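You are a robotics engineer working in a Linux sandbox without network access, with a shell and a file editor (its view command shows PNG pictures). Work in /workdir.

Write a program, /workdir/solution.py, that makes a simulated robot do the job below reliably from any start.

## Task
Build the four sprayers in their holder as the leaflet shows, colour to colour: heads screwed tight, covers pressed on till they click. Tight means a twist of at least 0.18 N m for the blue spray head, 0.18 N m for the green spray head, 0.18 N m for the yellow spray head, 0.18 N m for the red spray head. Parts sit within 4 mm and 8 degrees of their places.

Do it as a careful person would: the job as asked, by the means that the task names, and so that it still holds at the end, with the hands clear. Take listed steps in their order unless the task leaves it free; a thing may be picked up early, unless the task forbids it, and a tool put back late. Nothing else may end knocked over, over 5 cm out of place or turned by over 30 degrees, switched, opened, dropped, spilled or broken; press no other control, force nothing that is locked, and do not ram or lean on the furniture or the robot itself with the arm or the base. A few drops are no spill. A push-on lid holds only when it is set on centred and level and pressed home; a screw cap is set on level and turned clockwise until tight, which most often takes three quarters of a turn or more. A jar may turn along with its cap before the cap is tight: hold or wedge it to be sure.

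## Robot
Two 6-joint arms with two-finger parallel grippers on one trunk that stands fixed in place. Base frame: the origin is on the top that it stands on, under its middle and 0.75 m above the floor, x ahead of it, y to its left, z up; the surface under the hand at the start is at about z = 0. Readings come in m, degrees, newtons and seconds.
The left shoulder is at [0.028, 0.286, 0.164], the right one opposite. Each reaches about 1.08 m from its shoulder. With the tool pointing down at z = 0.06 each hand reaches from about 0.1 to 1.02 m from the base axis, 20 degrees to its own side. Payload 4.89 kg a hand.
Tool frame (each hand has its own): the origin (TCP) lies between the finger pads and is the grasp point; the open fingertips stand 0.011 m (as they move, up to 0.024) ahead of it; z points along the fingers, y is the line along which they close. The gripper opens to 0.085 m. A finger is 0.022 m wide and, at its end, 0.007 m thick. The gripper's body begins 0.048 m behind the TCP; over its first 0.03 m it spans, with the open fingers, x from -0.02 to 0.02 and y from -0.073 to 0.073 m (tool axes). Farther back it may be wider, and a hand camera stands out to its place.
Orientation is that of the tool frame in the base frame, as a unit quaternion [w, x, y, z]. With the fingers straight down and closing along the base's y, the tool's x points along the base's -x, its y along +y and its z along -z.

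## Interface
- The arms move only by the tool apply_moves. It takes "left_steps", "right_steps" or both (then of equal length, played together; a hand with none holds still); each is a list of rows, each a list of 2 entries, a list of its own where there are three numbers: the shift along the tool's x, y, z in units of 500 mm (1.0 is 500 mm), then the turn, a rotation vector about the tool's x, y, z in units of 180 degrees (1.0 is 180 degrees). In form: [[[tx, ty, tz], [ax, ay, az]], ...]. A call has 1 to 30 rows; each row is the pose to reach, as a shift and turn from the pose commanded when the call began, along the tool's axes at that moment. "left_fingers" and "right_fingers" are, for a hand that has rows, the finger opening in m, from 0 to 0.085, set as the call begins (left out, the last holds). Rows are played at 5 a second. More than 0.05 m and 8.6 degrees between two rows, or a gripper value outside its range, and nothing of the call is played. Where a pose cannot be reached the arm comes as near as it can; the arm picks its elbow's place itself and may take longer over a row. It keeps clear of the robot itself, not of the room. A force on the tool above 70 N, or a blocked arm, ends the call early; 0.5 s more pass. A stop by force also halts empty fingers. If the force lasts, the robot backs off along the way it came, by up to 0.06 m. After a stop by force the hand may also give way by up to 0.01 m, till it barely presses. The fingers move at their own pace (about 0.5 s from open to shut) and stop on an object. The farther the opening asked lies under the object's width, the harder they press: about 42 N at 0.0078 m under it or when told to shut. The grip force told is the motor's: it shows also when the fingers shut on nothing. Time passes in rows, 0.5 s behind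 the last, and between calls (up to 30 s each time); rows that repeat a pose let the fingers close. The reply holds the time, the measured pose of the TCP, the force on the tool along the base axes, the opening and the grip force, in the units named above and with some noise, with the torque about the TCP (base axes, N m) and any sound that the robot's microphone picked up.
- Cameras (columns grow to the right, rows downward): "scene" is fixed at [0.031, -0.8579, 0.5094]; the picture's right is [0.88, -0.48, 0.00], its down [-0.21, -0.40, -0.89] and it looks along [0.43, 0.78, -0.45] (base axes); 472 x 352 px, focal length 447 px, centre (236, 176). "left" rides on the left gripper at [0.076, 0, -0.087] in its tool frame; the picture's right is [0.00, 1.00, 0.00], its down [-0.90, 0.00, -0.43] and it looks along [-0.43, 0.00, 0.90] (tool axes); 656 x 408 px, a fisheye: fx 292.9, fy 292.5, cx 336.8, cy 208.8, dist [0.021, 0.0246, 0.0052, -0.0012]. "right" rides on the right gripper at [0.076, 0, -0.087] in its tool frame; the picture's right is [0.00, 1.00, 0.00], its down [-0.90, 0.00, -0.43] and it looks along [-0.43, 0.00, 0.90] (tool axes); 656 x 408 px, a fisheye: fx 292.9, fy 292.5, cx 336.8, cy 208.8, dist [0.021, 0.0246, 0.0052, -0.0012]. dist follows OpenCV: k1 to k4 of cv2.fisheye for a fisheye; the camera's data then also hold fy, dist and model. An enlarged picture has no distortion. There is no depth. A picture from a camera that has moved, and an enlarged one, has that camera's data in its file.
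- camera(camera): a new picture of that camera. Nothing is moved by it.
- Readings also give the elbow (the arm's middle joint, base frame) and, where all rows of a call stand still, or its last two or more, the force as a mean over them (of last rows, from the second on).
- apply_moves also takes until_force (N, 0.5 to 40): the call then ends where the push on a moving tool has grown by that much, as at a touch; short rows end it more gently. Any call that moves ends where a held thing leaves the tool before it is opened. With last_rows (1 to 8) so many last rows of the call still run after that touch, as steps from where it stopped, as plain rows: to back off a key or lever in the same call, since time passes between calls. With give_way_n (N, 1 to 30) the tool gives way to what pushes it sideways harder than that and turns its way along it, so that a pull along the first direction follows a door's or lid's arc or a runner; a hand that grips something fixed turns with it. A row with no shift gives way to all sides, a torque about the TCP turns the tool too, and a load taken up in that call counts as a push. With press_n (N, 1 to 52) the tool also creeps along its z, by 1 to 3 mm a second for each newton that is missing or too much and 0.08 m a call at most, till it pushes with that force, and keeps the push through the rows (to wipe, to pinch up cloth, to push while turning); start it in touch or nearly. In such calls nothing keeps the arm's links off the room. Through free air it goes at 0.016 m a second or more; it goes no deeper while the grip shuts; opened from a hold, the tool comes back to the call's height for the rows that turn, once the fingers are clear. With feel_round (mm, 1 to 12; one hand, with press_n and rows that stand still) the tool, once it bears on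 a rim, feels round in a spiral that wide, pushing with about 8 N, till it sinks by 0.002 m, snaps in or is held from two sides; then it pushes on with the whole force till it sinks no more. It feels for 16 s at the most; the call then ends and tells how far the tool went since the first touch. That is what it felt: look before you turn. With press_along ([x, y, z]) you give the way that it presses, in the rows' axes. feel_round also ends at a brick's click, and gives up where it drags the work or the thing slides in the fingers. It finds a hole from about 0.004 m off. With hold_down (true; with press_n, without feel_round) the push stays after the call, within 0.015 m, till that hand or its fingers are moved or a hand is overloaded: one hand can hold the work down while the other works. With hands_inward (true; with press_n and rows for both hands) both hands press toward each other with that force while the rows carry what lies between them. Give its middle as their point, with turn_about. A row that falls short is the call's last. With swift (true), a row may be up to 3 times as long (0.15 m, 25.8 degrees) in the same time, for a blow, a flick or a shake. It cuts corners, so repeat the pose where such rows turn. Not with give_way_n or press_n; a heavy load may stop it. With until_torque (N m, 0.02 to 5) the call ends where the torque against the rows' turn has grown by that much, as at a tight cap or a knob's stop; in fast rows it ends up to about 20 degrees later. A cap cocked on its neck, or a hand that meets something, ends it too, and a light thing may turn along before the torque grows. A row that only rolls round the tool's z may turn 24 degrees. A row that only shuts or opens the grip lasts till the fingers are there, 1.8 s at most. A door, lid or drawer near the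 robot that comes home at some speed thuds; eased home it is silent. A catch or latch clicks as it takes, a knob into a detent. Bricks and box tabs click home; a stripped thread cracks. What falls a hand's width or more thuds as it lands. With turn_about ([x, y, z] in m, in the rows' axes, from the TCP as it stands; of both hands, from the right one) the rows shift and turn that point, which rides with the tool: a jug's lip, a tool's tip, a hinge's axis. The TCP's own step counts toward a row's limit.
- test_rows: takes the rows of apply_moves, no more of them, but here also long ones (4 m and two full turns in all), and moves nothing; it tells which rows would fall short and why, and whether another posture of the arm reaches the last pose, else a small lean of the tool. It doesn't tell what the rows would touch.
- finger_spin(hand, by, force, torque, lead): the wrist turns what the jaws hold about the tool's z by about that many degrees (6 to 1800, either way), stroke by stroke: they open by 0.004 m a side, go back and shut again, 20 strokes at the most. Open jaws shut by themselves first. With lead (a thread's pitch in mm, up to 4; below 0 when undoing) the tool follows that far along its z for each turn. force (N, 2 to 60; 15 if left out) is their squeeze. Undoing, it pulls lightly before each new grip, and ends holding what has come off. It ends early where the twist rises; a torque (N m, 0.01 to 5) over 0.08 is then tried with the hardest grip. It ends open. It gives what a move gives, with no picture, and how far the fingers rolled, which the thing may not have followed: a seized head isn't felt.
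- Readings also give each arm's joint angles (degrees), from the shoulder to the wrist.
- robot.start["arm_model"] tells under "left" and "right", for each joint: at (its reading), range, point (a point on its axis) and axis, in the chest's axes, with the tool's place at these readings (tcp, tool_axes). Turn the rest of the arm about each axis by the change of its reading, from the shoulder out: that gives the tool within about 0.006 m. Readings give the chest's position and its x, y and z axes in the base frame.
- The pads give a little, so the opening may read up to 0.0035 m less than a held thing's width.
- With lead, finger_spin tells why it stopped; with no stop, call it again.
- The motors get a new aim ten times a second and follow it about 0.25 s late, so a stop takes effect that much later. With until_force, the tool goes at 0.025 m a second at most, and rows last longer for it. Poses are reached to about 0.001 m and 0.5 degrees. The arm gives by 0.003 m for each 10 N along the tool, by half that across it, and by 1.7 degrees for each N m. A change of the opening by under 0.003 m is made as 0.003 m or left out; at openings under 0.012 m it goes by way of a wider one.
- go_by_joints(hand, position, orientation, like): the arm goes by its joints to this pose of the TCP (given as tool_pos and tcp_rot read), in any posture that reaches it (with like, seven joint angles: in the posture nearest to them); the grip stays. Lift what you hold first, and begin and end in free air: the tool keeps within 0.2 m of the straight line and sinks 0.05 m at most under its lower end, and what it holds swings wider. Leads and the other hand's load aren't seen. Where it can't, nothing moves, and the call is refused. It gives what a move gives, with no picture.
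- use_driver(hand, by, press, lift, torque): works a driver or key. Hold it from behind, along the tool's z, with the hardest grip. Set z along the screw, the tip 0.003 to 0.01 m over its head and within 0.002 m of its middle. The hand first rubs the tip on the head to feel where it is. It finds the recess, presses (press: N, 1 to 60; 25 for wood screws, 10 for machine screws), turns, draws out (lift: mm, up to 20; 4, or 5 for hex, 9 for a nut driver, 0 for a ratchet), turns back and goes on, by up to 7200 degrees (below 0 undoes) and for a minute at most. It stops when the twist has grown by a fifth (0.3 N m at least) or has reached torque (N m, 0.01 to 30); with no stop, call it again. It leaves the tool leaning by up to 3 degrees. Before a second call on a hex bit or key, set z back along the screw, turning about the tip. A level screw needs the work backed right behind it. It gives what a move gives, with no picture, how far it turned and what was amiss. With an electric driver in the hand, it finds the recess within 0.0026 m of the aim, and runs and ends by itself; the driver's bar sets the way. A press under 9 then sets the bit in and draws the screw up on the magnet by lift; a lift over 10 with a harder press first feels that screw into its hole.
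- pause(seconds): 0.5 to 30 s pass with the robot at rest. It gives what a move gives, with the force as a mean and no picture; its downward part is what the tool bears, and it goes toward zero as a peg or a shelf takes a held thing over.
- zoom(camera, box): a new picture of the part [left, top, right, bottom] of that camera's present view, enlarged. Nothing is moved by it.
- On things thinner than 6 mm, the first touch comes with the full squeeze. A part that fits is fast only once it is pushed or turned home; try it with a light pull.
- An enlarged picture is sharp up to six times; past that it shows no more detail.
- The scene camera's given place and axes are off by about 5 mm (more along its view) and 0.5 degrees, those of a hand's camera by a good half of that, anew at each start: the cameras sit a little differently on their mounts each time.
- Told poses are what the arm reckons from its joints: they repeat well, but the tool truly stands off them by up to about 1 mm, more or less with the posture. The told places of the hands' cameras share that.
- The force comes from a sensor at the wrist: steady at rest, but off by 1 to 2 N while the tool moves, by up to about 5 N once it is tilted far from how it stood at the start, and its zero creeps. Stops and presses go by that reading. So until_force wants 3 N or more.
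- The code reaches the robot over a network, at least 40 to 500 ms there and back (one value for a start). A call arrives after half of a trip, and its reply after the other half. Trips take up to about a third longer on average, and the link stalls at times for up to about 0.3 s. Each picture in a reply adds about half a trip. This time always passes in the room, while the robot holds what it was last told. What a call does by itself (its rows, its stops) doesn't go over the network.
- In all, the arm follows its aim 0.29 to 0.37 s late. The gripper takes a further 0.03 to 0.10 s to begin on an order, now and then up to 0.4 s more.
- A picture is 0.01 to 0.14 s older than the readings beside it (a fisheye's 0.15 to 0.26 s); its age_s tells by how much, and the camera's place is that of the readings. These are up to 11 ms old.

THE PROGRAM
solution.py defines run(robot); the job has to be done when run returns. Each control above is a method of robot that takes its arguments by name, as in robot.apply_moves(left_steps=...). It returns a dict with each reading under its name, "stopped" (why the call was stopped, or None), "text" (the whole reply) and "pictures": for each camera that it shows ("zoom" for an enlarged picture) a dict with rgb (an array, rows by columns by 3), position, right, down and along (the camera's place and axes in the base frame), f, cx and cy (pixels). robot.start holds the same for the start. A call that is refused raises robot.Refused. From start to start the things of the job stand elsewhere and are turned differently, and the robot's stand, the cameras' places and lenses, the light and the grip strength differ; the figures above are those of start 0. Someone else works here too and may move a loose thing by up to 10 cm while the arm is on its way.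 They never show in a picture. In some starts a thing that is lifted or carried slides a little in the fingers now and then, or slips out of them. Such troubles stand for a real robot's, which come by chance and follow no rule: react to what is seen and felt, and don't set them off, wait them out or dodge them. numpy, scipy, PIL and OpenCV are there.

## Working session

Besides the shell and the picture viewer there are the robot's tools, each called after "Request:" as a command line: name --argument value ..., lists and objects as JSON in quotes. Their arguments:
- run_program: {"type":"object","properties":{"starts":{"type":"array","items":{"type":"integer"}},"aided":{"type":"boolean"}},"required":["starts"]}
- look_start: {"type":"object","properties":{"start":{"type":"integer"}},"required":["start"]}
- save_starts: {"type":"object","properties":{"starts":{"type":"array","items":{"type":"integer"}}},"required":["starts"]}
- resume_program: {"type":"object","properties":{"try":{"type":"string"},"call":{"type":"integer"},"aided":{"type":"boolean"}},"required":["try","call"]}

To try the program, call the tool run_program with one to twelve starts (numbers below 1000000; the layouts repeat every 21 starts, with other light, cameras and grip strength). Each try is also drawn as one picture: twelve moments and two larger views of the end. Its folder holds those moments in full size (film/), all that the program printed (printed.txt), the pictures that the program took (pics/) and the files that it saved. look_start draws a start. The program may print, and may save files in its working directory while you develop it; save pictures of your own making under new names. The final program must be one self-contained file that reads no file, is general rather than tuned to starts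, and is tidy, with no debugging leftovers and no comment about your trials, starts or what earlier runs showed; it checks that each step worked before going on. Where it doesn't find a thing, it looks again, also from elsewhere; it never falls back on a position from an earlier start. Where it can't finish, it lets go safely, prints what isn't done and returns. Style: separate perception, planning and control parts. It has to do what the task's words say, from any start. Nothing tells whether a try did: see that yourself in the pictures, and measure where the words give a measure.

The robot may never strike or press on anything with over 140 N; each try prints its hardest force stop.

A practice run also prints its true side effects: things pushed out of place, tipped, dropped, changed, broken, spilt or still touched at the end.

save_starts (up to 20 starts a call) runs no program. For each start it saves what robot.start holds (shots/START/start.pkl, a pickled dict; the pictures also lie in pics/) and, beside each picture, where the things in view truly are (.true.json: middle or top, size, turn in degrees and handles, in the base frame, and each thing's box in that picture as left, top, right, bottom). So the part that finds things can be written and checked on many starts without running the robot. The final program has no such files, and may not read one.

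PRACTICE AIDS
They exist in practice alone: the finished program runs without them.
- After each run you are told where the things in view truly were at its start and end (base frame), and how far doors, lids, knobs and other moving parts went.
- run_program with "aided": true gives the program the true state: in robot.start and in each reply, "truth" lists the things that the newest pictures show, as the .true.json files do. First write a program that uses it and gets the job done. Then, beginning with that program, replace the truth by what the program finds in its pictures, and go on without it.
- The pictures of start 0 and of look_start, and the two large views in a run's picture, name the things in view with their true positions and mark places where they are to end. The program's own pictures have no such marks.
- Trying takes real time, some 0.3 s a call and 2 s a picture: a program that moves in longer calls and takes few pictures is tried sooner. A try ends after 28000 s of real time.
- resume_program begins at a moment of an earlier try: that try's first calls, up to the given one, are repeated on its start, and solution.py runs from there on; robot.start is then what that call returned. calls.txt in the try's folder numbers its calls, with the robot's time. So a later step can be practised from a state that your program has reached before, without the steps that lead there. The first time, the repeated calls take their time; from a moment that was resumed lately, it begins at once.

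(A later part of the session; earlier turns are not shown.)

```bash
cd /workdir && n=$(grep -n "fell short" runs/056_start108/log.txt | head -1 | cut -d: -f1); m=$(grep -n "passed its limit" runs/056_start108/log.txt | head -1 | cut -d: -f1); sed -n "$((n-14)),$((m+8))p" runs/056_start108/log.txt | grep -v "zoom\|detect\|fit [^y]" | cut -c1-165
```

```text
== advance bottle ['red', 'yellow', 'green', 'blue'] after call 110 cpu 222
-- pick yellow bottle [335 -271 73] left cost 0.9 slant 0 w 56 open 76 release 76 to [295.4 -74.0 6.1]
  #111 t341 r 18  [43.0 -182.3 584.4] yaw -30.3 F [-0.1 0.7 -0.7] Tz 0.02 w 85.1 0 q 90   
  #112 t345 l 17 fingers=0.076 [334.1 -271.2 182.4] yaw 79.4 F [-0.8 0.4 -1.2] Tz 0.03 w 75.9 0 q 137   
     fit yellow bottle 66/74 moved [0.4 -1.8 0.0] [0.0 -0.0 0.0] ERR [0.7 0.2 -0.0] yaw 0.4 tilt 0.0/0
  #114 t347 l 1  [335.2 -272.7 182.5] yaw 79.4 F [-0.4 1.0 -1.2] Tz 0.03 w 75.9 0 q 137   
  #115 t351 l 18 force=5 [336.0 -273.1 103.6] yaw 79.4 F [-0.4 0.5 -0.6] Tz 0.03 w 75.9 0 q 138   
  #116 t353 l 1 fingers=0 [336.0 -273.2 104.8] yaw 79.4 F [-1.4 1.1 1.4] Tz 0.04 w 52.9 32 q 138   
  #117 t354 l 2  [335.8 -273.0 146.6] yaw 79.4 F [-0.8 0.9 -1.9] Tz 0.02 w 52.9 31 q 138   
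  #118 t359 l 15  [296.0 -83.9 181.7] yaw -0.1 F [-2.9 -26.7 19.2] Tz 0.09 w 55.1 32 q 50   
!! TROUBLE the left arm fell short
  #119 t361 l 4  [295.8 -83.2 300.2] yaw 0.0 F [-0.7 0.5 -1.8] Tz 0.02 w 52.5 31 q 51   
  #120 t366 l 19  [400.6 -0.8 167.7] yaw -89.8 F [-1.4 0.3 -1.6] Tz 0.03 w 52.9 32 q -53   
     fit yellow bottle 13/75 moved [-0.8 -1.0 0.1] [0.0 -0.4 0.0] ERR [5.6 -7.7 12.6] yaw -2.9 tilt 0.5/28
     fit yellow bottle 49/104 moved [4.2 2.0 -5.1] [17.1 -2.9 -1.5] ERR [5.1 -3.2 18.3] yaw -1.8 tilt 17.4/28
     inhand yellow bottle [4.2 2.0 -5.1] [17.1 -2.9 -1.5] close 0.30
  #122 t368 l 6  [394.2 -5.4 121.7] yaw -91.9 F [-0.5 0.3 -0.8] Tz 0.03 w 52.9 31 q -49   
  #123 t370 l 5 force=3 [394.7 -5.8 117.0] yaw -91.9 F [-0.5 -0.4 0.3] Tz 0.01 w 52.9 31 q -49 row 4 (left hand): touch  
  #124 t371 l 1 fingers=0.076 [394.6 -5.8 116.9] yaw -91.9 F [-0.6 0.4 -0.8] Tz 0.01 w 76.2 0 q -49   
  #125 t373 l 3  [394.1 -5.2 207.6] yaw -91.8 F [-1.2 0.5 -1.1] Tz -0.01 w 76.2 0 q -49   
== advance bottle ['red', 'yellow', 'green', 'blue'] after call 125 cpu 223
  #126 t376 l 10  [373.9 15.7 339.7] yaw -30.3 F [-0.2 0.2 -1.6] Tz 0.02 w 76.2 0 q 7   
  #128 t379 l 10  [550.5 285.9 380.8] yaw -0.1 F [-1.0 0.2 -1.2] Tz 0.02 w 76.2 0 q -0   
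  #129 t383 r 14  [385.5 -27.5 339.8] yaw 59.9 F [-0.7 0.7 0.1] Tz 0.02 w 85.1 0 q -25   
     fit yellow neck ring 304/304 moved [-0.6 -0.7 0.0] [0.0 -0.0 -0.1] ERR [0.3 0.6 -0.5] yaw 0.0 tilt 0.0/0
-- searched yellow bottle calls 5 at [415 -47 22] tilt 90  | true [414 -48 22] tilt 90
== advance bottle ['red', 'yellow', 'green', 'blue'] after call 130 cpu 228
-- pick green bottle [370 435 73] left cost 0.9 slant 0 w 44 open 64 release 64 to [295.3 35.6 6.2]
  #131 t390 r 6  [499.2 -165.5 380.9] yaw 39.5 F [-0.2 0.4 0.1] Tz 0.02 w 85.1 0 q -25   
     off by [0.1 -1.9 -0.3] 0.2 deg
  #132 t394 l 16 fingers=0.064 [370.4 434.3 182.1] yaw 109.0 F [-0.5 -0.3 -0.3] Tz 0.04 w 64.4 0 q 81   
  #134 t396 l 1  [371.3 434.6 182.3] yaw 108.8 F [-0.6 0.1 -0.5] Tz 0.04 w 64.4 0 q 81   
  #135 t400 l 18 force=5 [371.0 435.1 105.0] yaw 108.8 F [-0.4 0.0 0.0] Tz 0.04 w 64.4 0 q 80   
  #136 t402 l 1 fingers=0 [370.8 435.1 105.8] yaw 108.8 F [-0.4 -0.5 1.8] Tz 0.03 w 41.4 32 q 80   
  #137 t403 l 2  [370.7 434.8 147.9] yaw 108.8 F [-0.8 0.6 -2.0] Tz 0.02 w 41.4 32 q 80   
  #138 t407 l 12  [294.6 36.0 170.8] yaw 90.2 F [-0.7 -0.2 -1.7] Tz 0.03 w 41.4 32 q 132   
     inhand green bottle [0.5 -0.1 -0.1] [0.0 -0.2 -0.2] close 0.74
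  #140 t409 l 3  [295.7 36.7 153.3] yaw 89.7 F [-0.2 0.1 -1.3] Tz 0.03 w 41.4 32 q 131   
  #141 t413 l 22 force=4 [295.7 35.8 111.8] yaw 89.7 F [-1.0 0.3 -0.4] Tz 0.04 w 41.4 32 q 131 row 19 (left hand): touch  
-- lowered green bottle True calls 2 at [0.0 0.0 0.6] seat [0.0 0.0 0.0]
  #142 t415 l 1 fingers=0.064 [295.1 36.5 111.8] yaw 89.7 F [-0.7 0.4 -1.6] Tz 0.04 w 64.4 0 q 131   
  #143 t416 l 3  [295.4 36.0 205.4] yaw 89.7 F [-1.3 0.5 -1.8] Tz 0.03 w 64.4 0 q 131   
== advance bottle ['red', 'yellow', 'blue'] after call 144 cpu 229
-- pick blue bottle [380 -113 73] right cost 0.3 slant 0 w 44 open 64 release 64 to [295.1 145.2 6.2]
  #145 t420 l 12  [550.3 286.9 381.2] yaw 90.1 F [-0.9 -0.6 -1.4] Tz 0.02 w 64.4 0 q 90   
  #146 t424 r 14 fingers=0.064 [379.5 -114.0 182.3] yaw 130.8 F [-0.3 0.4 -0.4] Tz 0.00 w 64.0 0 q -104   
     fit yellow bottle 152/153 moved [-0.9 -0.0 0.0] [1.4 0.7 0.1] ERR [-0.1 1.1 0.1] yaw -0.5 tilt 91.5/90
  #148 t426 r 1  [379.9 -114.9 182.1] yaw 130.7 F [0.0 0.7 -0.1] Tz 0.00 w 64.0 0 q -105   
  #149 t430 r 18 force=5 [380.0 -115.1 105.1] yaw 130.7 F [-0.1 0.9 -0.1] Tz 0.02 w 64.0 0 q -105   
  #150 t432 r 1 fingers=0 [380.0 -115.0 105.4] yaw 130.8 F [-0.1 0.8 0.1] Tz 0.02 w 41.1 33 q -105   
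  #151 t433 r 3  [379.7 -114.8 178.8] yaw 130.8 F [-0.1 0.5 -0.9] Tz -0.01 w 41.1 33 q -105   
  #152 t437 r 12  [295.5 144.2 171.5] yaw 90.2 F [0.3 -0.1 -0.4] Tz 0.01 w 41.1 32 q -35   
     inhand blue bottle [-0.2 0.9 -0.2] [-0.0 -0.0 0.1] close 0.73
  #154 t439 r 3  [296.3 144.7 154.6] yaw 90.2 F [0.0 0.0 -0.4] Tz 0.01 w 41.1 32 q -36   
  #155 t443 r 22 force=4 [296.5 144.8 111.4] yaw 90.2 F [0.3 0.1 0.8] Tz 0.02 w 41.1 33 q -35 row 19 (right hand): touch  
-- lowered blue bottle True calls 2 at [0.0 0.0 0.3] seat [0.0 0.0 0.0]
  #156 t445 r 1 fingers=0.064 [296.5 144.8 111.4] yaw 90.1 F [0.0 0.1 0.2] Tz 0.00 w 64.4 0 q -35   
  #157 t446 r 3  [295.7 144.5 205.1] yaw 90.1 F [0.1 0.4 -0.2] Tz -0.02 w 64.4 0 q -35   
== advance bottle ['red', 'yellow'] after call 158 cpu 230
-- pick yellow bottle [414 -47 22] right cost 8.8 slant 32 w 56 open 76 release 76 to [295.4 -74.0 6.1]
  #159 t450 r 10 fingers=0.076 [440.1 -152.2 168.2] yaw 103.2 F [0.0 0.1 0.0] Tz 0.01 w 76.2 0 q -104   
     fit yellow bottle 112/115 moved [-0.5 0.2 0.0] [-0.7 -0.1 0.5] ERR [-0.5 1.3 0.1] yaw -0.0 tilt 90.8/90
  #161 t452 r 4  [419.8 -70.9 82.8] yaw 104.0 F [0.1 -0.8 0.6] Tz 0.00 w 76.2 0 q -91   
     fit yellow bottle 120/139 moved [-0.0 -1.1 0.0] [-0.2 -0.8 -1.0] ERR [-0.6 0.2 0.1] yaw -1.0 tilt 90.5/90
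  #163 t453 r 1  [418.6 -71.4 81.6] yaw 102.7 F [0.1 -1.5 0.2] Tz 0.01 w 76.2 0 q -90   
  #164 t456 r 12 force=5 [418.9 -71.7 31.6] yaw 103.2 F [-0.4 -0.9 0.4] Tz -0.04 w 76.2 0 q -90   
  #165 t459 r 1 fingers=0 [419.1 -71.7 32.2] yaw 103.2 F [-0.6 -0.4 3.7] Tz -0.01 w 52.9 32 q -90   
  #166 t460 r 2  [418.5 -71.9 74.6] yaw 103.2 F [-0.1 -0.6 -0.6] Tz -0.03 w 52.9 32 q -90   
  #167 t466 r 24  [312.4 -73.9 169.1] yaw -0.1 F [19.2 -0.5 13.7] Tz 0.06 w 52.9 33 q 12   
     off by [7.5 0.1 5.5] 0.2 deg
     fit yellow bottle 9/64 moved [1.2 0.0 0.1] [-0.0 0.5 0.1] ERR [-10.9 0.1 -6.5] yaw -0.1 tilt 0.3/28
     fit yellow bottle 0/0 moved [-1.4 -0.0 -3.3] [1.3 10.6 -0.0] ERR [-9.5 0.0 -7.8] yaw 1.1 tilt 10.5/28
!! TROUBLE the yellow bottle is not held as it was taken
  #169 t468 r 4  [304.5 -74.5 300.2] yaw 0.2 F [0.0 0.1 -1.5] Tz 0.03 w 52.9 32 q 12   
     off by [-7.9 -0.6 -5.4] 0.4 deg
  #170 t474 r 16  [309.5 -459.2 163.0] yaw -0.0 F [-0.9 -0.2 -1.1] Tz 0.05 w 52.9 32 q -11   
     fit yellow bottle 7/64 moved [0.4 -0.0 0.1] [0.0 0.3 0.0] ERR [-11.3 -0.3 -7.2] yaw -0.0 tilt 0.3/30
     fit yellow bottle 6/47 moved [-1.1 -0.0 -6.3] [1.7 3.4 -0.1] ERR [-5.9 -0.3 -5.7] yaw 1.5 tilt 3.4/30
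  #172 t481 r 30 force=3 [309.9 -460.0 104.1] yaw -0.0 F [-0.6 0.0 -1.3] Tz 0.05 w 52.9 32 q -11   
  #173 t483 r 6 force=3 [309.6 -459.8 91.6] yaw -0.0 F [-0.5 0.3 -2.1] Tz 0.11 w 52.9 32 q -11   
  #174 t485 r 1 fingers=0.076 [309.6 -459.8 91.5] yaw -0.2 F [-0.6 0.2 -1.7] Tz 0.09 w 77.0 0 q -11   
  #175 t486 r 3  [309.9 -460.1 196.5] yaw -0.0 F [-0.5 -0.2 -1.9] Tz -0.01 w 77.0 0 q -11   
== advance bottle ['red', 'yellow'] after call 175 cpu 232
  #176 t489 r 10  [400.0 -310.5 340.2] yaw -0.3 F [-0.1 0.0 -0.5] Tz 0.01 w 77.0 0 q -4   
  #178 t492 r 9  [479.7 -471.9 339.8] yaw -60.1 F [-0.3 0.1 -0.2] Tz -0.01 w 77.0 0 q 35   
-- searched yellow bottle calls 4 at [266 -458 22] tilt 90  | true [265 -459 22] tilt 90
== advance bottle ['red', 'yellow'] after call 179 cpu 233
-- pick yellow bottle [266 -458 22] right cost 4.5 slant 40 w 56 open 76 release 76 to [436.5 63.2 22.1]
  #180 t497 r 11 fingers=0.076 [356.5 -459.7 153.6] yaw -0.6 F [-0.9 0.4 -0.7] Tz 0.09 w 77.0 0 q -17   
     fit yellow bottle 156/156 moved [-1.7 -0.1 0.0] [-0.1 2.4 -0.2] ERR [-1.0 0.5 0.2] yaw 0.0 tilt 87.6/90
  #182 t499 r 4  [252.8 -458.4 81.7] yaw -0.9 F [-0.4 0.7 -1.1] Tz 0.10 w 77.0 0 q -21   
     fit yellow bottle 153/160 moved [1.8 0.3 0.0] [3.0 -5.7 -0.1] ERR [0.8 0.8 0.0] yaw 0.0 tilt 93.2/90
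!! TROUBLE the way to the yellow bottle is no longer free
  #184 t501 r 4  [253.0 -457.8 221.5] yaw -0.9 F [-0.2 0.1 -0.2] Tz 0.04 w 77.0 0 q -21   
== advance bottle ['red', 'yellow'] after call 184 cpu 234
-- pick yellow bottle [266 -458 22] right cost 4.8 slant 47 w 56 open 76 release 76 to [160.0 -87.0 22.1]
  #185 t503 r 5 fingers=0.076 [371.3 -465.7 137.2] yaw -0.9 F [-0.4 0.1 -0.8] Tz 0.04 w 77.0 0 q -17   
     fit yellow bottle 131/131 moved [-1.8 0.1 0.0] [-1.8 4.7 -0.1] ERR [-1.0 0.9 0.1] yaw -0.2 tilt 88.5/90
  #187 t505 r 4  [253.5 -458.8 79.7] yaw -1.4 F [0.0 0.6 -0.9] Tz 0.09 w 77.0 0 q -18   
     fit yellow bottle 151/160 moved [0.1 -0.8 0.0] [-5.1 -0.2 0.3] ERR [-0.8 0.1 0.1] yaw 0.0 tilt 88.7/90
  #189 t506 r 1  [254.3 -454.6 79.1] yaw -0.8 F [-0.2 0.1 -0.8] Tz 0.03 w 77.0 0 q -12   
  #190 t510 r 12 force=5 [254.1 -458.5 29.5] yaw -0.8 F [-0.1 0.7 -1.0] Tz 0.11 w 77.0 0 q -13   
  #191 t512 r 1 fingers=0 [254.3 -458.4 31.0] yaw -1.1 F [-0.4 1.9 7.0] Tz 0.10 w 54.0 32 q -13   
  #192 t513 r 2  [254.1 -457.7 74.8] yaw -1.1 F [-0.7 0.0 -2.0] Tz 0.03 w 54.0 32 q -12   
  #193 t522 r 30  [101.6 -123.8 73.8] yaw 5.6 F [-0.5 0.6 -1.3] Tz 0.09 w 53.6 31 q 22   
  #194 t525 r 13  [160.0 -170.1 93.9] yaw 89.9 F [0.4 1.6 -3.4] Tz -0.05 w 53.6 30 q -20   
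     fit yellow bottle 34/34 moved [-0.3 0.2 0.7] [0.0 -0.0 -0.4] ERR [-0.2 0.1 1.2] yaw 0.2 tilt 90.2/91
     fit yellow bottle 35/35 moved [0.4 -0.0 1.4] [0.6 2.1 -0.1] ERR [-0.2 -0.7 0.3] yaw 0.4 tilt 88.0/91
     inhand yellow bottle [-0.3 0.2 0.7] [0.0 -0.0 -0.4] close 0.94
  #196 t527 r 4  [159.4 -170.5 54.5] yaw 89.7 F [0.5 1.8 -2.1] Tz -0.05 w 53.6 30 q -20   
  #197 t529 r 5 force=3 [160.1 -169.9 35.7] yaw 89.8 F [0.2 2.4 -2.2] Tz 0.01 w 53.6 31 q -20   
  #198 t531 r 7 force=3 [160.0 -169.8 31.9] yaw 89.8 F [0.4 2.0 -1.6] Tz 0.00 w 53.6 31 q -20 row 4 (right hand): touch  
  #199 t532 r 1 fingers=0.076 [160.0 -169.9 31.9] yaw 89.8 F [0.3 1.8 -1.9] Tz 0.00 w 76.2 0 q -20   
  #200 t534 r 5  [160.0 -170.0 191.6] yaw 89.8 F [0.2 1.3 -2.3] Tz -0.03 w 76.2 0 q -20   
== advance bottle ['red', 'yellow'] after call 200 cpu 236
-- pick yellow bottle [160 -160 22] left cost 8.3 slant 30 w 56 open 76 release 76 to [295.4 -74.0 6.1]
  #201 t537 r 11  [-74.6 -142.3 324.5] yaw 90.0 F [0.5 0.7 -0.5] Tz 0.01 w 76.2 0 q 0   
  #202 t539 r 4  [-141.4 -186.5 324.0] yaw 105.0 F [0.0 0.3 -1.1] Tz 0.01 w 76.2 0 q 0   
  #203 t544 l 23 fingers=0.076 [223.1 -224.8 173.5] yaw -76.1 F [-1.4 -1.0 -0.2] Tz -0.07 w 76.2 0 q -6   
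  #204 t546 l 3 fingers=0.076 [161.3 -245.8 148.8] yaw -90.0 F [-1.4 -1.2 -0.1] Tz -0.07 w 76.2 0 q -15   
     off by [1.3 -1.3 0.8] 0.2 deg
     fit yellow bottle 157/157 moved [0.6 2.7 0.0] [2.7 0.1 -0.2] ERR [0.6 1.7 0.0] yaw -0.2 tilt 92.7/90
     fit yellow neck ring 153/153 moved [0.0 -0.3 -0.0] [-0.0 0.0 -1.2] ERR [0.3 0.3 -0.5] yaw 0.0 tilt 0.0/0
  #206 t548 l 3  [161.9 -183.1 85.0] yaw -90.0 F [-1.4 -1.8 0.0] Tz -0.08 w 76.2 0 q -16   
     fit yellow bottle 156/160 moved [0.1 -0.1 0.0] [-0.1 -3.6 -0.2] ERR [0.8 1.7 0.0] yaw -0.4 tilt 92.6/90
     fit yellow neck ring 28/29 moved [-0.8 0.2 -0.0] [-0.0 0.0 -1.2] ERR [-0.5 0.5 -0.5] yaw 0.0 tilt 0.0/0
!! TROUBLE the way to the yellow bottle is no longer free
  #208 t550 l 4  [161.3 -182.6 222.3] yaw -89.9 F [-2.4 -1.1 -0.7] Tz -0.17 w 76.2 0 q -16   
== advance bottle ['red', 'yellow'] after call 208 cpu 236
-- pick yellow bottle [161 -157 22] left cost 6.4 slant 33 w 56 open 76 release 76 to [400.0 0.0 0.0]
  #209 t552 r 6  [-149.8 -155.1 486.5] yaw 105.0 F [0.4 0.8 -0.5] Tz 0.00 w 76.2 0 q 0   
  #210 t554 l 3 fingers=0.076 [152.1 -221.6 167.0] yaw -90.5 F [-1.0 -1.0 -1.0] Tz -0.03 w 76.2 0 q -12   
     fit yellow bottle 160/160 moved [0.1 0.4 0.0] [1.1 1.6 0.1] ERR [0.9 2.1 0.0] yaw -0.3 tilt 93.7/90
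     fit yellow neck ring 153/153 moved [-0.1 0.3 -0.0] [-0.0 0.0 1.3] ERR [0.2 0.5 -0.5] yaw 0.0 tilt 0.0/0
  #212 t556 l 4  [159.4 -135.1 85.3] yaw -90.3 F [-1.1 -1.5 0.3] Tz -0.05 w 76.2 0 q -15   
     fit yellow bottle 160/160 moved [-0.4 -2.6 0.0] [-7.6 2.7 -0.1] ERR [0.5 -0.5 0.2] yaw -0.4 tilt 86.2/90
     fit yellow neck ring 0/0 moved [0.0 0.0 0.0] [0.0 0.0 0.0] ERR [0.2 0.5 -0.5] yaw 0.0 tilt 0.0/0
  #214 t557 l 2  [161.8 -136.6 84.5] yaw -90.3 F [-0.9 -1.0 -0.7] Tz -0.03 w 76.2 0 q -19   
  #215 t561 l 12 force=5 [160.7 -136.2 30.5] yaw -90.2 F [-1.0 -0.6 -0.7] Tz -0.04 w 76.2 0 q -19   
  #216 t563 l 1 fingers=0 [160.7 -136.3 31.0] yaw -90.4 F [-1.5 -0.4 2.9] Tz -0.05 w 52.9 32 q -19   
  #217 t564 l 2  [160.9 -136.6 77.9] yaw -90.2 F [-1.5 -1.8 -0.9] Tz -0.08 w 52.9 32 q -19   
  #218 t570 l 23  [178.9 -76.9 91.5] yaw 82.0 F [-1.3 -2.5 0.1] Tz -0.14 w 52.9 32 q 154   
  #219 t573 l 14  [253.3 -67.3 137.8] yaw 90.4 F [-6.2 -1.8 1.2] Tz -0.12 w 52.5 32 q 167 row 9 (left hand): the force on the tool passed its limit at 76 N (the read
!! TROUBLE the left arm was stopped: stopped in row 9 (left hand): the force on the tool passed its limit at 76 N (the readings are from after the stop); the command
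  #220 t575 l 4  [251.5 -67.4 258.7] yaw 90.7 F [-1.3 -2.1 -0.5] Tz -0.15 w 52.9 33 q 166   
     off by [-1.8 -0.1 -0.3] 0.4 deg
  #221 t580 l 23  [343.7 435.7 113.8] yaw 150.2 F [-1.1 -1.8 -0.4] Tz -0.21 w 52.9 32 q 160   
     off by [-4.5 0.5 -1.7] 0.4 deg
     fit yellow bottle 13/50 moved [-1.7 -2.9 0.1] [-0.0 0.2 1.4] ERR [13.3 -3.9 -17.3] yaw -0.5 tilt 1.5/17
     fit yellow bottle 54/105 moved [-0.2 0.4 8.5] [-0.4 10.9 0.1] ERR [0.6 -1.0 -22.3] yaw 0.5 tilt 11.1/17
```

```bash
cd /workdir && ls && wc -l src/*.py && ls runs | tail -15 && grep -nE "^-- (DROP|searched|drag|pick|lowered|screwed)|GIVE UP|TROUBLE" runs/056_start101/log.txt | cut -c1-200 | head -70
```

```text
build.py
dbg.py
dev.py
dp.py
ev.py
exp
fr.py
kin0.py
lo.py
log.txt
m.png
m_holder.py
mk.py
nw.py
pics
pl.py
ps.py
runs
rv.py
rw.py
sc.py
shots
sim.py
solution.py
src
st.py
start0
sub.py
sv.py
t.py
t2.py
tmp
tools.py
   106 src/a_geometry.py
   131 src/b_shapes.py
   251 src/c_models.py
   235 src/d_vision.py
   110 src/e_fit.py
   433 src/f_world.py
   277 src/g1_planning.py
   308 src/g2_transfer.py
   166 src/h_control.py
   172 src/i_cell.py
   383 src/j_job.py
  2572 total
052_start97
052_start99
053_start87
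054_start90
055_start90
056_start101
056_start102
056_start103
056_start105
056_start106
056_start107
056_start108
056_start109
056_start110
056_start111
41:-- pick red bottle [411 -231 73] left cost 0.0 slant 0 w 44 open 64 release 64 to [345.3 -233.9 6.1]
54:-- DROP red bottle from [377 -234 139] height 66  w 0
55:!! TROUBLE the red bottle was dropped
72:-- searched red bottle calls 5 at [241 -246 37] tilt 109  | true [242 -247 38] tilt 111
85:-- searched red neck ring calls 4 at [261 -277 5] tilt 0  | true [261 -279 6] tilt 0
87:-- pick red bottle [241 -246 37] left cost 9.9 slant 49 w 56 open 76 release 76 to [345.3 -233.9 6.1]
120:-- lowered red bottle False calls 15 at [-1.3 2.2 60.0] seat [0.0 0.0 0.0]
138:-- lowered red bottle True calls 12 at [-1.2 -2.2 1.0] seat [0.0 0.0 0.0]
144:-- pick yellow bottle [400 -470 73] right cost 0.5 slant 0 w 44 open 64 release 64 to [345.2 -124.3 6.1]
158:-- DROP yellow bottle from [455 -332 265] height 192 thud w 0
159:!! TROUBLE the yellow bottle was dropped
171:-- searched yellow bottle calls 4 at [438 -170 26] tilt 89  | true [439 -172 27] tilt 90
173:-- pick green bottle [146 106 73] right cost 0.0 slant 0 w 44 open 64 release 64 to [345.1 -14.7 6.2]
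191:-- lowered green bottle True calls 2 at [0.0 0.0 0.5] seat [0.0 0.0 0.0]
197:-- pick blue bottle [453 -78 73] right cost 0.3 slant 0 w 44 open 64 release 64 to [345.0 94.9 6.2]
210:-- DROP blue bottle from [363 80 143] height 70  w 0
211:!! TROUBLE the blue bottle was dropped
227:-- searched blue bottle calls 6 at [344 46 110] tilt 147  | true [343 43 113] tilt 33
229:-- pick blue bottle [344 46 110] right cost 2.4 slant 58 w 44 open 64 release 64 to [103.5 56.8 28.1]
250:-- pick yellow bottle [439 -173 26] left cost 9.3 slant 54 w 27 open 47 release 47 to [345.2 -124.3 6.1]
271:-- lowered yellow bottle True calls 2 at [0.0 0.0 -0.9] seat [0.0 0.0 0.0]
277:-- pick blue bottle [140 120 28] right cost 6.6 slant 50 w 44 open 64 release 64 to [345.0 94.9 6.2]
294:!! TROUBLE the fingers did not close on the blue bottle as they should
309:-- searched blue bottle calls 6 at [136 115 28] tilt 90  | true [136 114 28] tilt 90
311:-- pick blue bottle [136 115 28] left cost 13.6 slant 30 w 44 open 64 release 64 to [140.0 120.0 0.0]
336:-- pick blue bottle [140 120 73] right cost 0.3 slant 0 w 44 open 64 release 64 to [345.0 94.9 6.2]
338:!! TROUBLE the right arm finds no free way
341:-- pick blue bottle [140 120 73] right cost 0.3 slant 0 w 44 open 64 release 64 to [345.0 94.9 6.2]
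342:!! TROUBLE the right arm finds no free way
345:-- pick blue bottle [140 120 73] right cost 0.9 slant 0 w 56 open 76 release 76 to [345.0 94.9 6.2]
346:!! TROUBLE the right arm finds no free way
349:-- pick blue bottle [140 120 73] right cost 1.0 slant 0 w 56 open 76 release 76 to [345.0 94.9 6.2]
350:!! TROUBLE the right arm finds no free way
353:-- pick blue bottle [140 120 73] right cost 3.3 slant 0 w 27 open 47 release 47 to [345.0 94.9 6.2]
354:!! TROUBLE the right arm finds no free way
357:-- pick blue bottle [140 120 73] right cost 3.3 slant 0 w 27 open 47 release 47 to [345.0 94.9 6.2]
358:!! TROUBLE the right arm finds no free way
361:-- pick blue bottle [140 120 73] right cost 3.3 slant 0 w 27 open 47 release 47 to [345.0 94.9 6.2]
362:!! TROUBLE the right arm finds no free way
365:-- pick blue bottle [140 120 73] right cost 3.3 slant 0 w 27 open 47 release 47 to [345.0 94.9 6.2]
366:!! TROUBLE the right arm finds no free way
369:-- pick blue bottle [140 120 73] right cost 3.3 slant 0 w 27 open 47 release 47 to [345.0 94.9 6.2]
370:!! TROUBLE the right arm finds no free way
373:-- pick blue bottle [140 120 73] right cost 3.3 slant 0 w 27 open 47 release 47 to [345.0 94.9 6.2]
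374:!! TROUBLE the right arm finds no free way
377:-- pick blue bottle [140 120 73] right cost 3.4 slant 0 w 27 open 47 release 47 to [345.0 94.9 6.2]
378:!! TROUBLE the right arm finds no free way
381:-- pick blue bottle [140 120 73] right cost 3.4 slant 0 w 27 open 47 release 47 to [345.0 94.9 6.2]
382:!! TROUBLE the right arm finds no free way
385:-- pick blue bottle [140 120 73] right cost 4.4 slant 30 w 44 open 64 release 64 to [345.0 94.9 6.2]
386:!! TROUBLE the right arm finds no free way
389:-- pick blue bottle [140 120 73] left cost 4.9 slant 30 w 56 open 76 release 76 to [345.0 94.9 6.2]
390:!! TROUBLE the left arm finds no free way
393:-- pick blue bottle [140 120 73] right cost 4.9 slant 30 w 56 open 76 release 76 to [345.0 94.9 6.2]
394:!! TROUBLE the right arm finds no free way
397:-- pick blue bottle [140 120 73] right cost 5.1 slant 30 w 56 open 76 release 76 to [345.0 94.9 6.2]
398:!! TROUBLE the right arm finds no free way
401:-- pick blue bottle [140 120 73] right cost 5.2 slant 30 w 44 open 64 release 64 to [345.0 94.9 6.2]
402:!! TROUBLE the right arm finds no free way
405:-- pick blue bottle [140 120 73] right cost 5.3 slant 30 w 56 open 76 release 76 to [345.0 94.9 6.2]
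406:!! TROUBLE the right arm finds no free way
409:-- pick blue bottle [140 120 73] left cost 5.8 slant 30 w 56 open 76 release 76 to [345.0 94.9 6.2]
410:!! TROUBLE the left arm finds no free way
413:-- pick blue bottle [140 120 73] right cost 6.0 slant 30 w 56 open 76 release 76 to [345.0 94.9 6.2]
414:!! TROUBLE the right arm finds no free way
417:-- pick blue bottle [140 120 73] left cost 3.3 slant 40 w 44 open 64 release 64 to [140.0 -200.0 0.0]
419:!! TROUBLE the left arm finds no free way
422:-- pick blue bottle [140 120 73] left cost 3.3 slant 40 w 44 open 64 release 64 to [140.0 -200.0 0.0]
423:!! TROUBLE the left arm finds no free way
426:-- pick blue bottle [140 120 73] left cost 7.2 slant 30 w 27 open 47 release 47 to [345.0 94.9 6.2]
```

```bash
cd /workdir && cat src/j_job.py
```

```text
# A stretch of the thread: where it ends, how far below the head the hand aims so as to press on it,
# the longest stroke, the turn for each row, and the twist that ends a stroke.
Stage = namedtuple("Stage", "end preload stroke step torque")


class Screwing:
    """Screws the head in an arm's hand tight, from where it rests on the thread.

    The hand goes gently where the collar meets the gasket. From there on it presses firmly, or the head
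    would bind well before the thread ends.
    """

    WINDING = 809            # the length of the thread
    STAGES = (Stage(505, 2.5 * MM, 165, 8, 0.3), Stage(565, 2.5 * MM, 12, 3, 0.3),
              Stage(785, 7.5 * MM, 165, 6, 0.3), Stage(np.inf, 7.5 * MM, 24, 0.8, 0.2))
    HARD_PRELOAD = 11 * MM   # for a head that binds early
    LEAD = 3.5 * MM / 360    # how far the head sinks for each degree
    TIGHT = 0.4              # N m; well over what is asked, since the reading scatters

    def __init__(self, arm, opening):
        self.arm, self.opening = arm, opening
        self.axis, self.top = shift(*arm.load.pose[:2, 3]), arm.pose[2, 3]
        self.idle, self.turned, self.preload = arm.reading("ft_torque")[2], 0.0, 0.0

    @property
    def twist(self):
        return self.arm.reading("ft_torque")[2] - self.idle

    def round_axis(self, angle, pose):
        return self.axis @ turn(Z, angle) @ inverse(self.axis) @ pose

    def at_height(self, height):
        return shift(z=height - self.arm.aim[2, 3]) @ self.arm.aim

    def press(self, preload):
        self.preload = preload
        target = self.at_height(self.arm.pose[2, 3] - preload)
        if separation(self.arm.aim, target)[0] > 3 * MM:
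            self.arm.play(straight(self.arm.aim, target, 3 * MM))

    def ease(self):
        """Takes the push and the twist off the head."""
        unwound = self.round_axis(np.clip(2 * self.twist, 0, 2), self.at_height(self.top - min(self.LEAD * self.turned, HEAD.bears)))
        self.arm.play(straight(self.arm.aim, unwound, 3 * MM))

    def wind(self, angle, step, **options):
        """Turns clockwise. True if the twist ended that early."""
        before = self.at_height(self.arm.pose[2, 3] - self.preload)
        angles = np.linspace(0, angle, int(np.ceil(angle / step - 1e-6)) + 1)[1:]
        stopped = self.arm.play([shift(z=-self.LEAD * a) @ self.round_axis(-a, before) for a in angles], **options)
        self.turned -= heading(self.arm.aim @ inverse(before))
        return bool(stopped)

    def regrip(self):
        """Lets go, winds the wrist back by half a turn above the head, and takes the head again."""
        self.ease()
        arm, head, low = self.arm, self.arm.load, self.arm.aim
        high, target = shift(z=0.036) @ low, self.round_axis(180, low)
        arm.load = None
        arm.set_fingers(self.opening)
        arm.move([high, *(self.round_axis(angle, high) for angle in np.linspace(0, 180, 24))])
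        arm.feel_to(target)
        if separation(arm.pose, target)[0] > 3 * MM:
            raise Trouble(f"the fingers met something on their way to the {head}")
        arm.set_fingers(0)
        arm.load, arm.grip = head, arm.grip._replace(tool=inverse(head.pose) @ arm.aim)

    def holds(self):
        """Tries the head in small steps. True if it takes a tight head's twist."""
        self.press(max(self.preload, self.STAGES[-1].preload))
        for _ in range(5):
            self.wind(0.6, 0.6)
            if self.twist > self.TIGHT:
                return True
        return False

    def level(self):
        """Presses the head down on the neck, so that it sits level and the thread catches at once."""
        self.arm.feel_to(shift(z=-0.012) @ self.arm.aim, 12, MM)
        self.top = self.arm.pose[2, 3]

    def run(self):
        self.level()
        binds = False
        for _ in range(50):
            stage = next(stage for stage in self.STAGES if self.turned < stage.end - 4)
            room = winding_room(self.arm.linkage, self.arm.joints)
            if room < min(stage.stroke, 25):
                self.regrip()
                continue
            self.press(self.HARD_PRELOAD if binds else stage.preload)
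            if self.wind(min(room, stage.stroke, stage.end - self.turned), stage.step, until_torque=stage.torque) and self.holds():
                self.ease()
                if binds or self.turned > self.WINDING - 14:
                    return
                binds = True
        raise Trouble(f"the {self.arm.load} does not get tight")


class Builder:
    """Puts the sprayers together, step by step as the leaflet shows."""

    CLEAR_HEIGHT = 0.175   # above this, nothing that lies or stands about is in the way
    PATIENCE = 110         # how many times in all a part is taken, tried or looked for
    PARALLAX = 0.6 * MM    # a neck is this much nearer to the hand's camera than it looks

    def __init__(self, cell):
        self.cell, self.world = cell, cell.world
        self.colours = list(COLOURS[::-1])   # the sprayers that can still be finished
        self.doubted = set()                 # the parts that have been looked at afresh because they seemed out of reach
        self.drags = Counter()               # how often each part has been drawn over the table

    def build(self):
        self.cell.survey()
        for _ in range(self.PATIENCE):
            kind = next((kind for kind in STEPS if self.pending(kind)), None)
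            if kind is None:
                return
            try:
                self.advance(kind)
            except SETBACKS as trouble:
                print(f"Setback: {trouble}.")
                if not self.recover():
                    raise Trouble("a part cannot be laid down") from None

    def pending(self, kind):
        return [colour for colour in self.colours if not self.world.fitted(kind, colour)]

    def give_up(self, colours, reason):
        print(f"Leaving the {' and the '.join(colours)} sprayer: {reason}.")
        self.colours = [colour for colour in self.colours if colour not in colours]

    def seats(self, kind, colour):
        seat = self.world.seat(kind, colour)
        return twins(kind, seat @ turn(Z, Screwing.WINDING) if kind is HEAD else seat)

    def advance(self, kind):
        """Fits one more part of a kind, or else does something that makes that possible."""
        cell, world = self.cell, self.world
        for part in world.missing:
            if part.last_pose is not None:
                return cell.search(part)
        parts = [(part, colour) for colour in self.pending(kind) for part in world.parts
                 if part.kind is kind and not part.fitted and (kind is TUBE or part.colour == colour)]
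        wanted = [(part, colour, self.seats(kind, colour)) for part, colour in parts if part.pose is not None]
        on_holder = [task for task in wanted if world.on_holder(task[0])]   # the rest would wall these in
        if self.work_on(on_holder) or self.work_on(wanted):
            return None
        if wanted and world.shunned:
            return world.shunned.clear()
        if doubtful := {part for part, _, _ in wanted} - self.doubted:
            self.doubted |= doubtful
            for part in doubtful:
                part.forget()
            return None
        if wanted:
            return self.give_up(self.pending(kind), f"no hand can get at its {kind.name}")
        cell.search_table([part for part, _ in parts])
        if all(part.pose is None for part, _ in parts):
            self.give_up(self.pending(kind), f"its {kind.name} is nowhere to be seen")

    def work_on(self, tasks):
        """Does the next thing for one of some tasks (part, colour, seats). False if there is no way to."""
        world, linkages = self.world, self.cell.linkages
        if plan := plan_next(world, linkages, tasks):
            self.carry_out(*plan)
            return True
        for part, seats in {part: seats for part, _, seats in tasks}.items():
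            if self.drags[part] < 4 and (drag := plan_drag(world, linkages, part, seats)):
                self.drag(drag)
                return True
            if transfer := plan_clearing(world, linkages, part, seats):
                self.carry_out(transfer, None)
                return True
        return False

    def carry_out(self, transfer, colour):
        """Takes a part and fits it onto the sprayer of a colour, or else lays it down."""
        arm, place = self.cell.arm_of(transfer.linkage), transfer.part.pose
        try:
            self.pick(arm, transfer)
            place = transfer.goal
            self.mount(arm, transfer, colour) if colour else self.set_down(arm, transfer)
        except Trouble as trouble:
            if not isinstance(trouble, Mishap):
                self.world.shunned.append((arm.linkage, place @ transfer.grip.tool))
            raise

    def pick(self, arm, transfer):
        """Takes a part as planned, looking again on the way."""
        cell, part, grip = self.cell, transfer.part, transfer.grip
        pose, end = part.pose @ grip.tool, transfer.goal @ grip.tool
        above, then = shift(*way_out(part, pose)) @ pose, [pose, shift(z=0.08) @ end, end]
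        cell.make_room(arm, [above, *then])
        afar = cell.space(arm, (part,)).reach(above, pose[:3, 3] - 0.16 * pose[:3, 2] - above[:3, 3], hand_with(transfer.opening), 0.012)
        if afar[2, 3] > above[2, 3] + 0.04 and above[2, 3] < self.CLEAR_HEIGHT:
            cell.travel(arm, afar, transfer.opening, then)
            self.check_on(arm, part, 58)
            pose = part.pose @ grip.tool
            arm.line(shift(*way_out(part, pose)) @ pose)
        else:
            cell.travel(arm, above, transfer.opening, then)
        self.check_on(arm, part, 50)
        pose, way = part.pose @ grip.tool, way_out(part, part.pose @ grip.tool)
        if cell.space(arm, (part,)).along(run_of(pose, way), hand_with(transfer.opening), -FAR) < -0.5 * MM:
            raise Mishap(f"the way to the {part} is no longer free")
        arm.line(shift(*way) @ pose)
        arm.feel_to(pose, 5)
        if separation(arm.pose, pose)[0] > 2.5 * MM:
            part.forget()
            raise Trouble(f"the fingers met something on their way to the {part}")
        arm.set_fingers(0)
        if not arm.pinches(grip.width):
            part.forget()
            arm.set_fingers(transfer.opening)
            raise Trouble(f"the fingers did not close on the {part} as they should")
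        arm.load, arm.grip, arm.way_back = part, grip, transfer._replace(goal=part.pose, release=transfer.opening)
        cell.rise(arm, clearing_height(self.world, part))

    def drag(self, drag):
        """Draws a part over the table with the shut fingertips, and leaves it to be looked for."""
        cell, part, arm = self.cell, drag.part, self.cell.arm_of(drag.linkage)
        start = shift(*part.centre) @ drag.tool
        self.drags[part] += 1
        self.world.shunned.append((arm.linkage, start))
        cell.travel(arm, shift(z=0.05) @ start, 0.0, [start, shift(*drag.way) @ start])
        self.check_on(arm, part, 58)
        start = shift(*part.centre) @ drag.tool
        arm.hop(shift(z=0.012) @ start)
        try:
            if arm.feel_to(shift(z=max(4 * MM - underside(start, arm.hand), -0.02)) @ start, 3, 1.5 * MM):
                arm.play([shift(z=-1.5 * MM) @ arm.aim])
            arm.feel_to(shift(*drag.way) @ arm.aim, 15)
            part.pose = shift(*(arm.pose - start)[:2, 3]) @ part.pose
            cell.rise(arm, self.CLEAR_HEIGHT, without=(part,))
        finally:
            part.forget()

    def check_on(self, arm, part, field):
        """Makes sure that a part and its neighbours still are where they were seen."""
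        before = part.pose
        self.world.review([self.cell.look(arm, part.centre, field)], part.centre, 0.13)
        if part.pose is None:
            raise Trouble(f"the {part} does not show where it was seen")
        if separation(part.pose, before)[1] > 90:
            raise Mishap(f"the {part} lies the other way round")

    def look_at_load(self, arm):
        """Corrects how the part in the hand is held. False if it does not show as it should."""
        part, tool = arm.load, arm.pose
        part.pose = tool @ inverse(arm.grip.tool)
        pose = fit_in_hand(part, tool, self.cell.look(arm, part.corners, 34))
        if pose is not None:
            part.pose, arm.grip = pose, arm.grip._replace(tool=inverse(pose) @ tool)
        return pose is not None

    def let_go(self, arm, pose, opening):
        """Leaves the part in the hand at a pose, and draws the hand up."""
        part, arm.load = arm.load, None
        part.pose = pose
        arm.set_fingers(opening)
        self.cell.rise(arm, max(self.CLEAR_HEIGHT, part.corners[:, 2].max() + 0.035), without=(part,))

    def set_down(self, arm, transfer):
        """Lays the part in the hand on a free spot."""
        part = arm.load
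        self.cell.travel(arm, shift(z=LIFT) @ transfer.goal @ arm.grip.tool, then=[transfer.goal @ arm.grip.tool])
        sure = self.look_at_load(arm)
        pose = transfer.goal @ arm.grip.tool
        if sure:
            arm.hop(shift(z=0.025) @ pose)
            arm.feel_to(shift(z=6 * MM) @ pose, 3)
        if not sure or arm.pose[2, 3] - pose[2, 3] < 8 * MM:
            arm.feel_to(shift(z=-6 * MM) @ pose, 3, 2 * MM)
        sure &= abs(arm.pose[2, 3] - pose[2, 3]) < 5 * MM
        self.let_go(arm, transfer.goal, transfer.release)
        if not sure:
            part.forget()

    def aim(self, arm, goal, colour):
        """Looks at the part in the hand and at what it goes onto. Returns its seat as those pictures have it."""
        cell, part, kind = self.cell, arm.load, arm.load.kind
        above = shift(z=kind.rise) @ goal @ arm.grip.tool
        aside = shift(*-0.07 * unit(above[:3, 0] * [1, 1, 0]) + 0.02 * Z) @ above
        way = np.array([above, between(above, aside, 0.5), aside])
        if kind in (BOTTLE, TUBE) or cell.space(arm, alone=True).along(way, arm.hand) < 5 * MM:
            aside = above
        cell.travel(arm, aside, then=[goal @ arm.grip.tool])
        if not self.look_at_load(arm):
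            raise Mishap(f"the {part} is not held as it was taken")
        if kind not in (HEAD, COVER):
            return goal
        base = self.world.fitted(TUBE if kind is HEAD else HEAD, colour)
        view = cell.look(arm, carry(base.pose, marked_point(base.kind)), 30)
        if self.world.refit(base, [view], ON_SEAT, (4, 2, 1)) is False and kind is HEAD:
            base.forget()
            raise Trouble(f"the {base} is not in its place")
        if kind is COVER:
            return nearest_twin(COVER, self.world.seat(COVER, colour), goal)
        return shift(*base.pose[:2, 3] - goal[:2, 3] + self.PARALLAX * above[:2, 0]) @ goal

    def lower(self, arm, seat, rings):
        """Lowers the part in the hand onto its seat, trying round it where it catches. True if it got there."""
        part, kind, short = arm.load, arm.load.kind, arm.grip.short
        slack = 7 * MM if kind is COVER else min(np.interp(0.65, (0, 1), (kind.bears, kind.entry)), 0.025)
        for offset in probes(kind, arm.aim, rings):
            poses = [pose @ arm.grip.tool for pose in way_in(kind, seat, offset, short or -8 * MM)]
            arm.hop(poses[0])
            if not arm.feel(poses[1:]) and not short:
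                break
            if part.pose[2, 3] - seat[2, 3] < short + slack and (kind is not COVER or self.click(arm)):
                return True
        arm.line(shift(z=seat[2, 3] + kind.rise - part.pose[2, 3]) @ arm.aim)
        return False

    def click(self, arm):
        """Presses the cover in the hand down. True if it clicks."""
        for force in 26, 34:
            arm.feel_to(shift(z=-0.025) @ arm.aim, force, MM)
            if "snap" in self.cell.link.sounds or "click" in self.cell.link.sounds:
                return True
        return False

    def mount(self, arm, transfer, colour):
        """Fits the part in the hand onto the sprayer of a colour, and checks that it is there."""
        part, kind = arm.load, arm.load.kind
        self.cell.link.sounds = ""
        for rings in 1, 2:
            seat = self.aim(arm, transfer.goal, colour)
            if self.lower(arm, seat, rings):
                break
        else:
            raise Trouble(f"the {part} does not go onto its seat")
        part.fitted, part.colour = True, colour
        if kind is HEAD:
            seat = self.screw(arm, seat, transfer.release)
        self.let_go(arm, seat, transfer.release)
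        seen = self.world.refit(part, [self.cell.look(arm, part.corners)], ON_SEAT, (4, 2, 1))
        if not kind.bears:
            distance, part.pose = misfit(kind, part.pose, seat)[0], seat
            if seen is False or distance > 4 * MM:
                part.forget()
                raise Trouble(f"the {part} does not sit as it should")

    def screw(self, arm, start, opening):
        """Screws the head in the hand tight and returns its pose. One that is on its thread is never lifted again."""
        head, screwing = arm.load, Screwing(arm, opening)
        try:
            screwing.run()
        except Trouble as trouble:
            self.give_up([head.colour], trouble)
            arm.load, head.fitted = head, False
        if screwing.turned > Screwing.WINDING + 10:
            print(f"The thread of the {head} has caught late, so it faces askew.")
        return start @ turn(Z, -screwing.turned)

    def recover(self, height=CLEAR_HEIGHT + 0.03):
        """Brings both hands, empty, up into free air. True if that worked."""
        cell = self.cell
        for arm in cell.arms:
            for attempt in range(4):
                try:
                    cell.rise(arm, height)
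                    if arm.load:
                        release = attempt < 2 and plan_release(self.world, cell.linkages, arm.linkage, arm.load, arm.grip)
                        self.set_down(arm, release or arm.way_back)
                    break
                except SETBACKS as trouble:
                    print(f"While clearing the {arm.side} hand: {trouble}.")
        return not any(arm.load for arm in cell.arms)


def run(robot):
    builder = Builder(Cell(robot))
    try:
        builder.build()
    except SETBACKS as trouble:
        print(f"Stopped: {trouble}.")
    builder.recover(0.32)
    undone = [f"{colour} {kind.name}" for kind in STEPS for colour in COLOURS if not builder.world.fitted(kind, colour)]
    print("Not fitted: " + ", ".join(undone) + "." if undone else "All four sprayers are built.")
```

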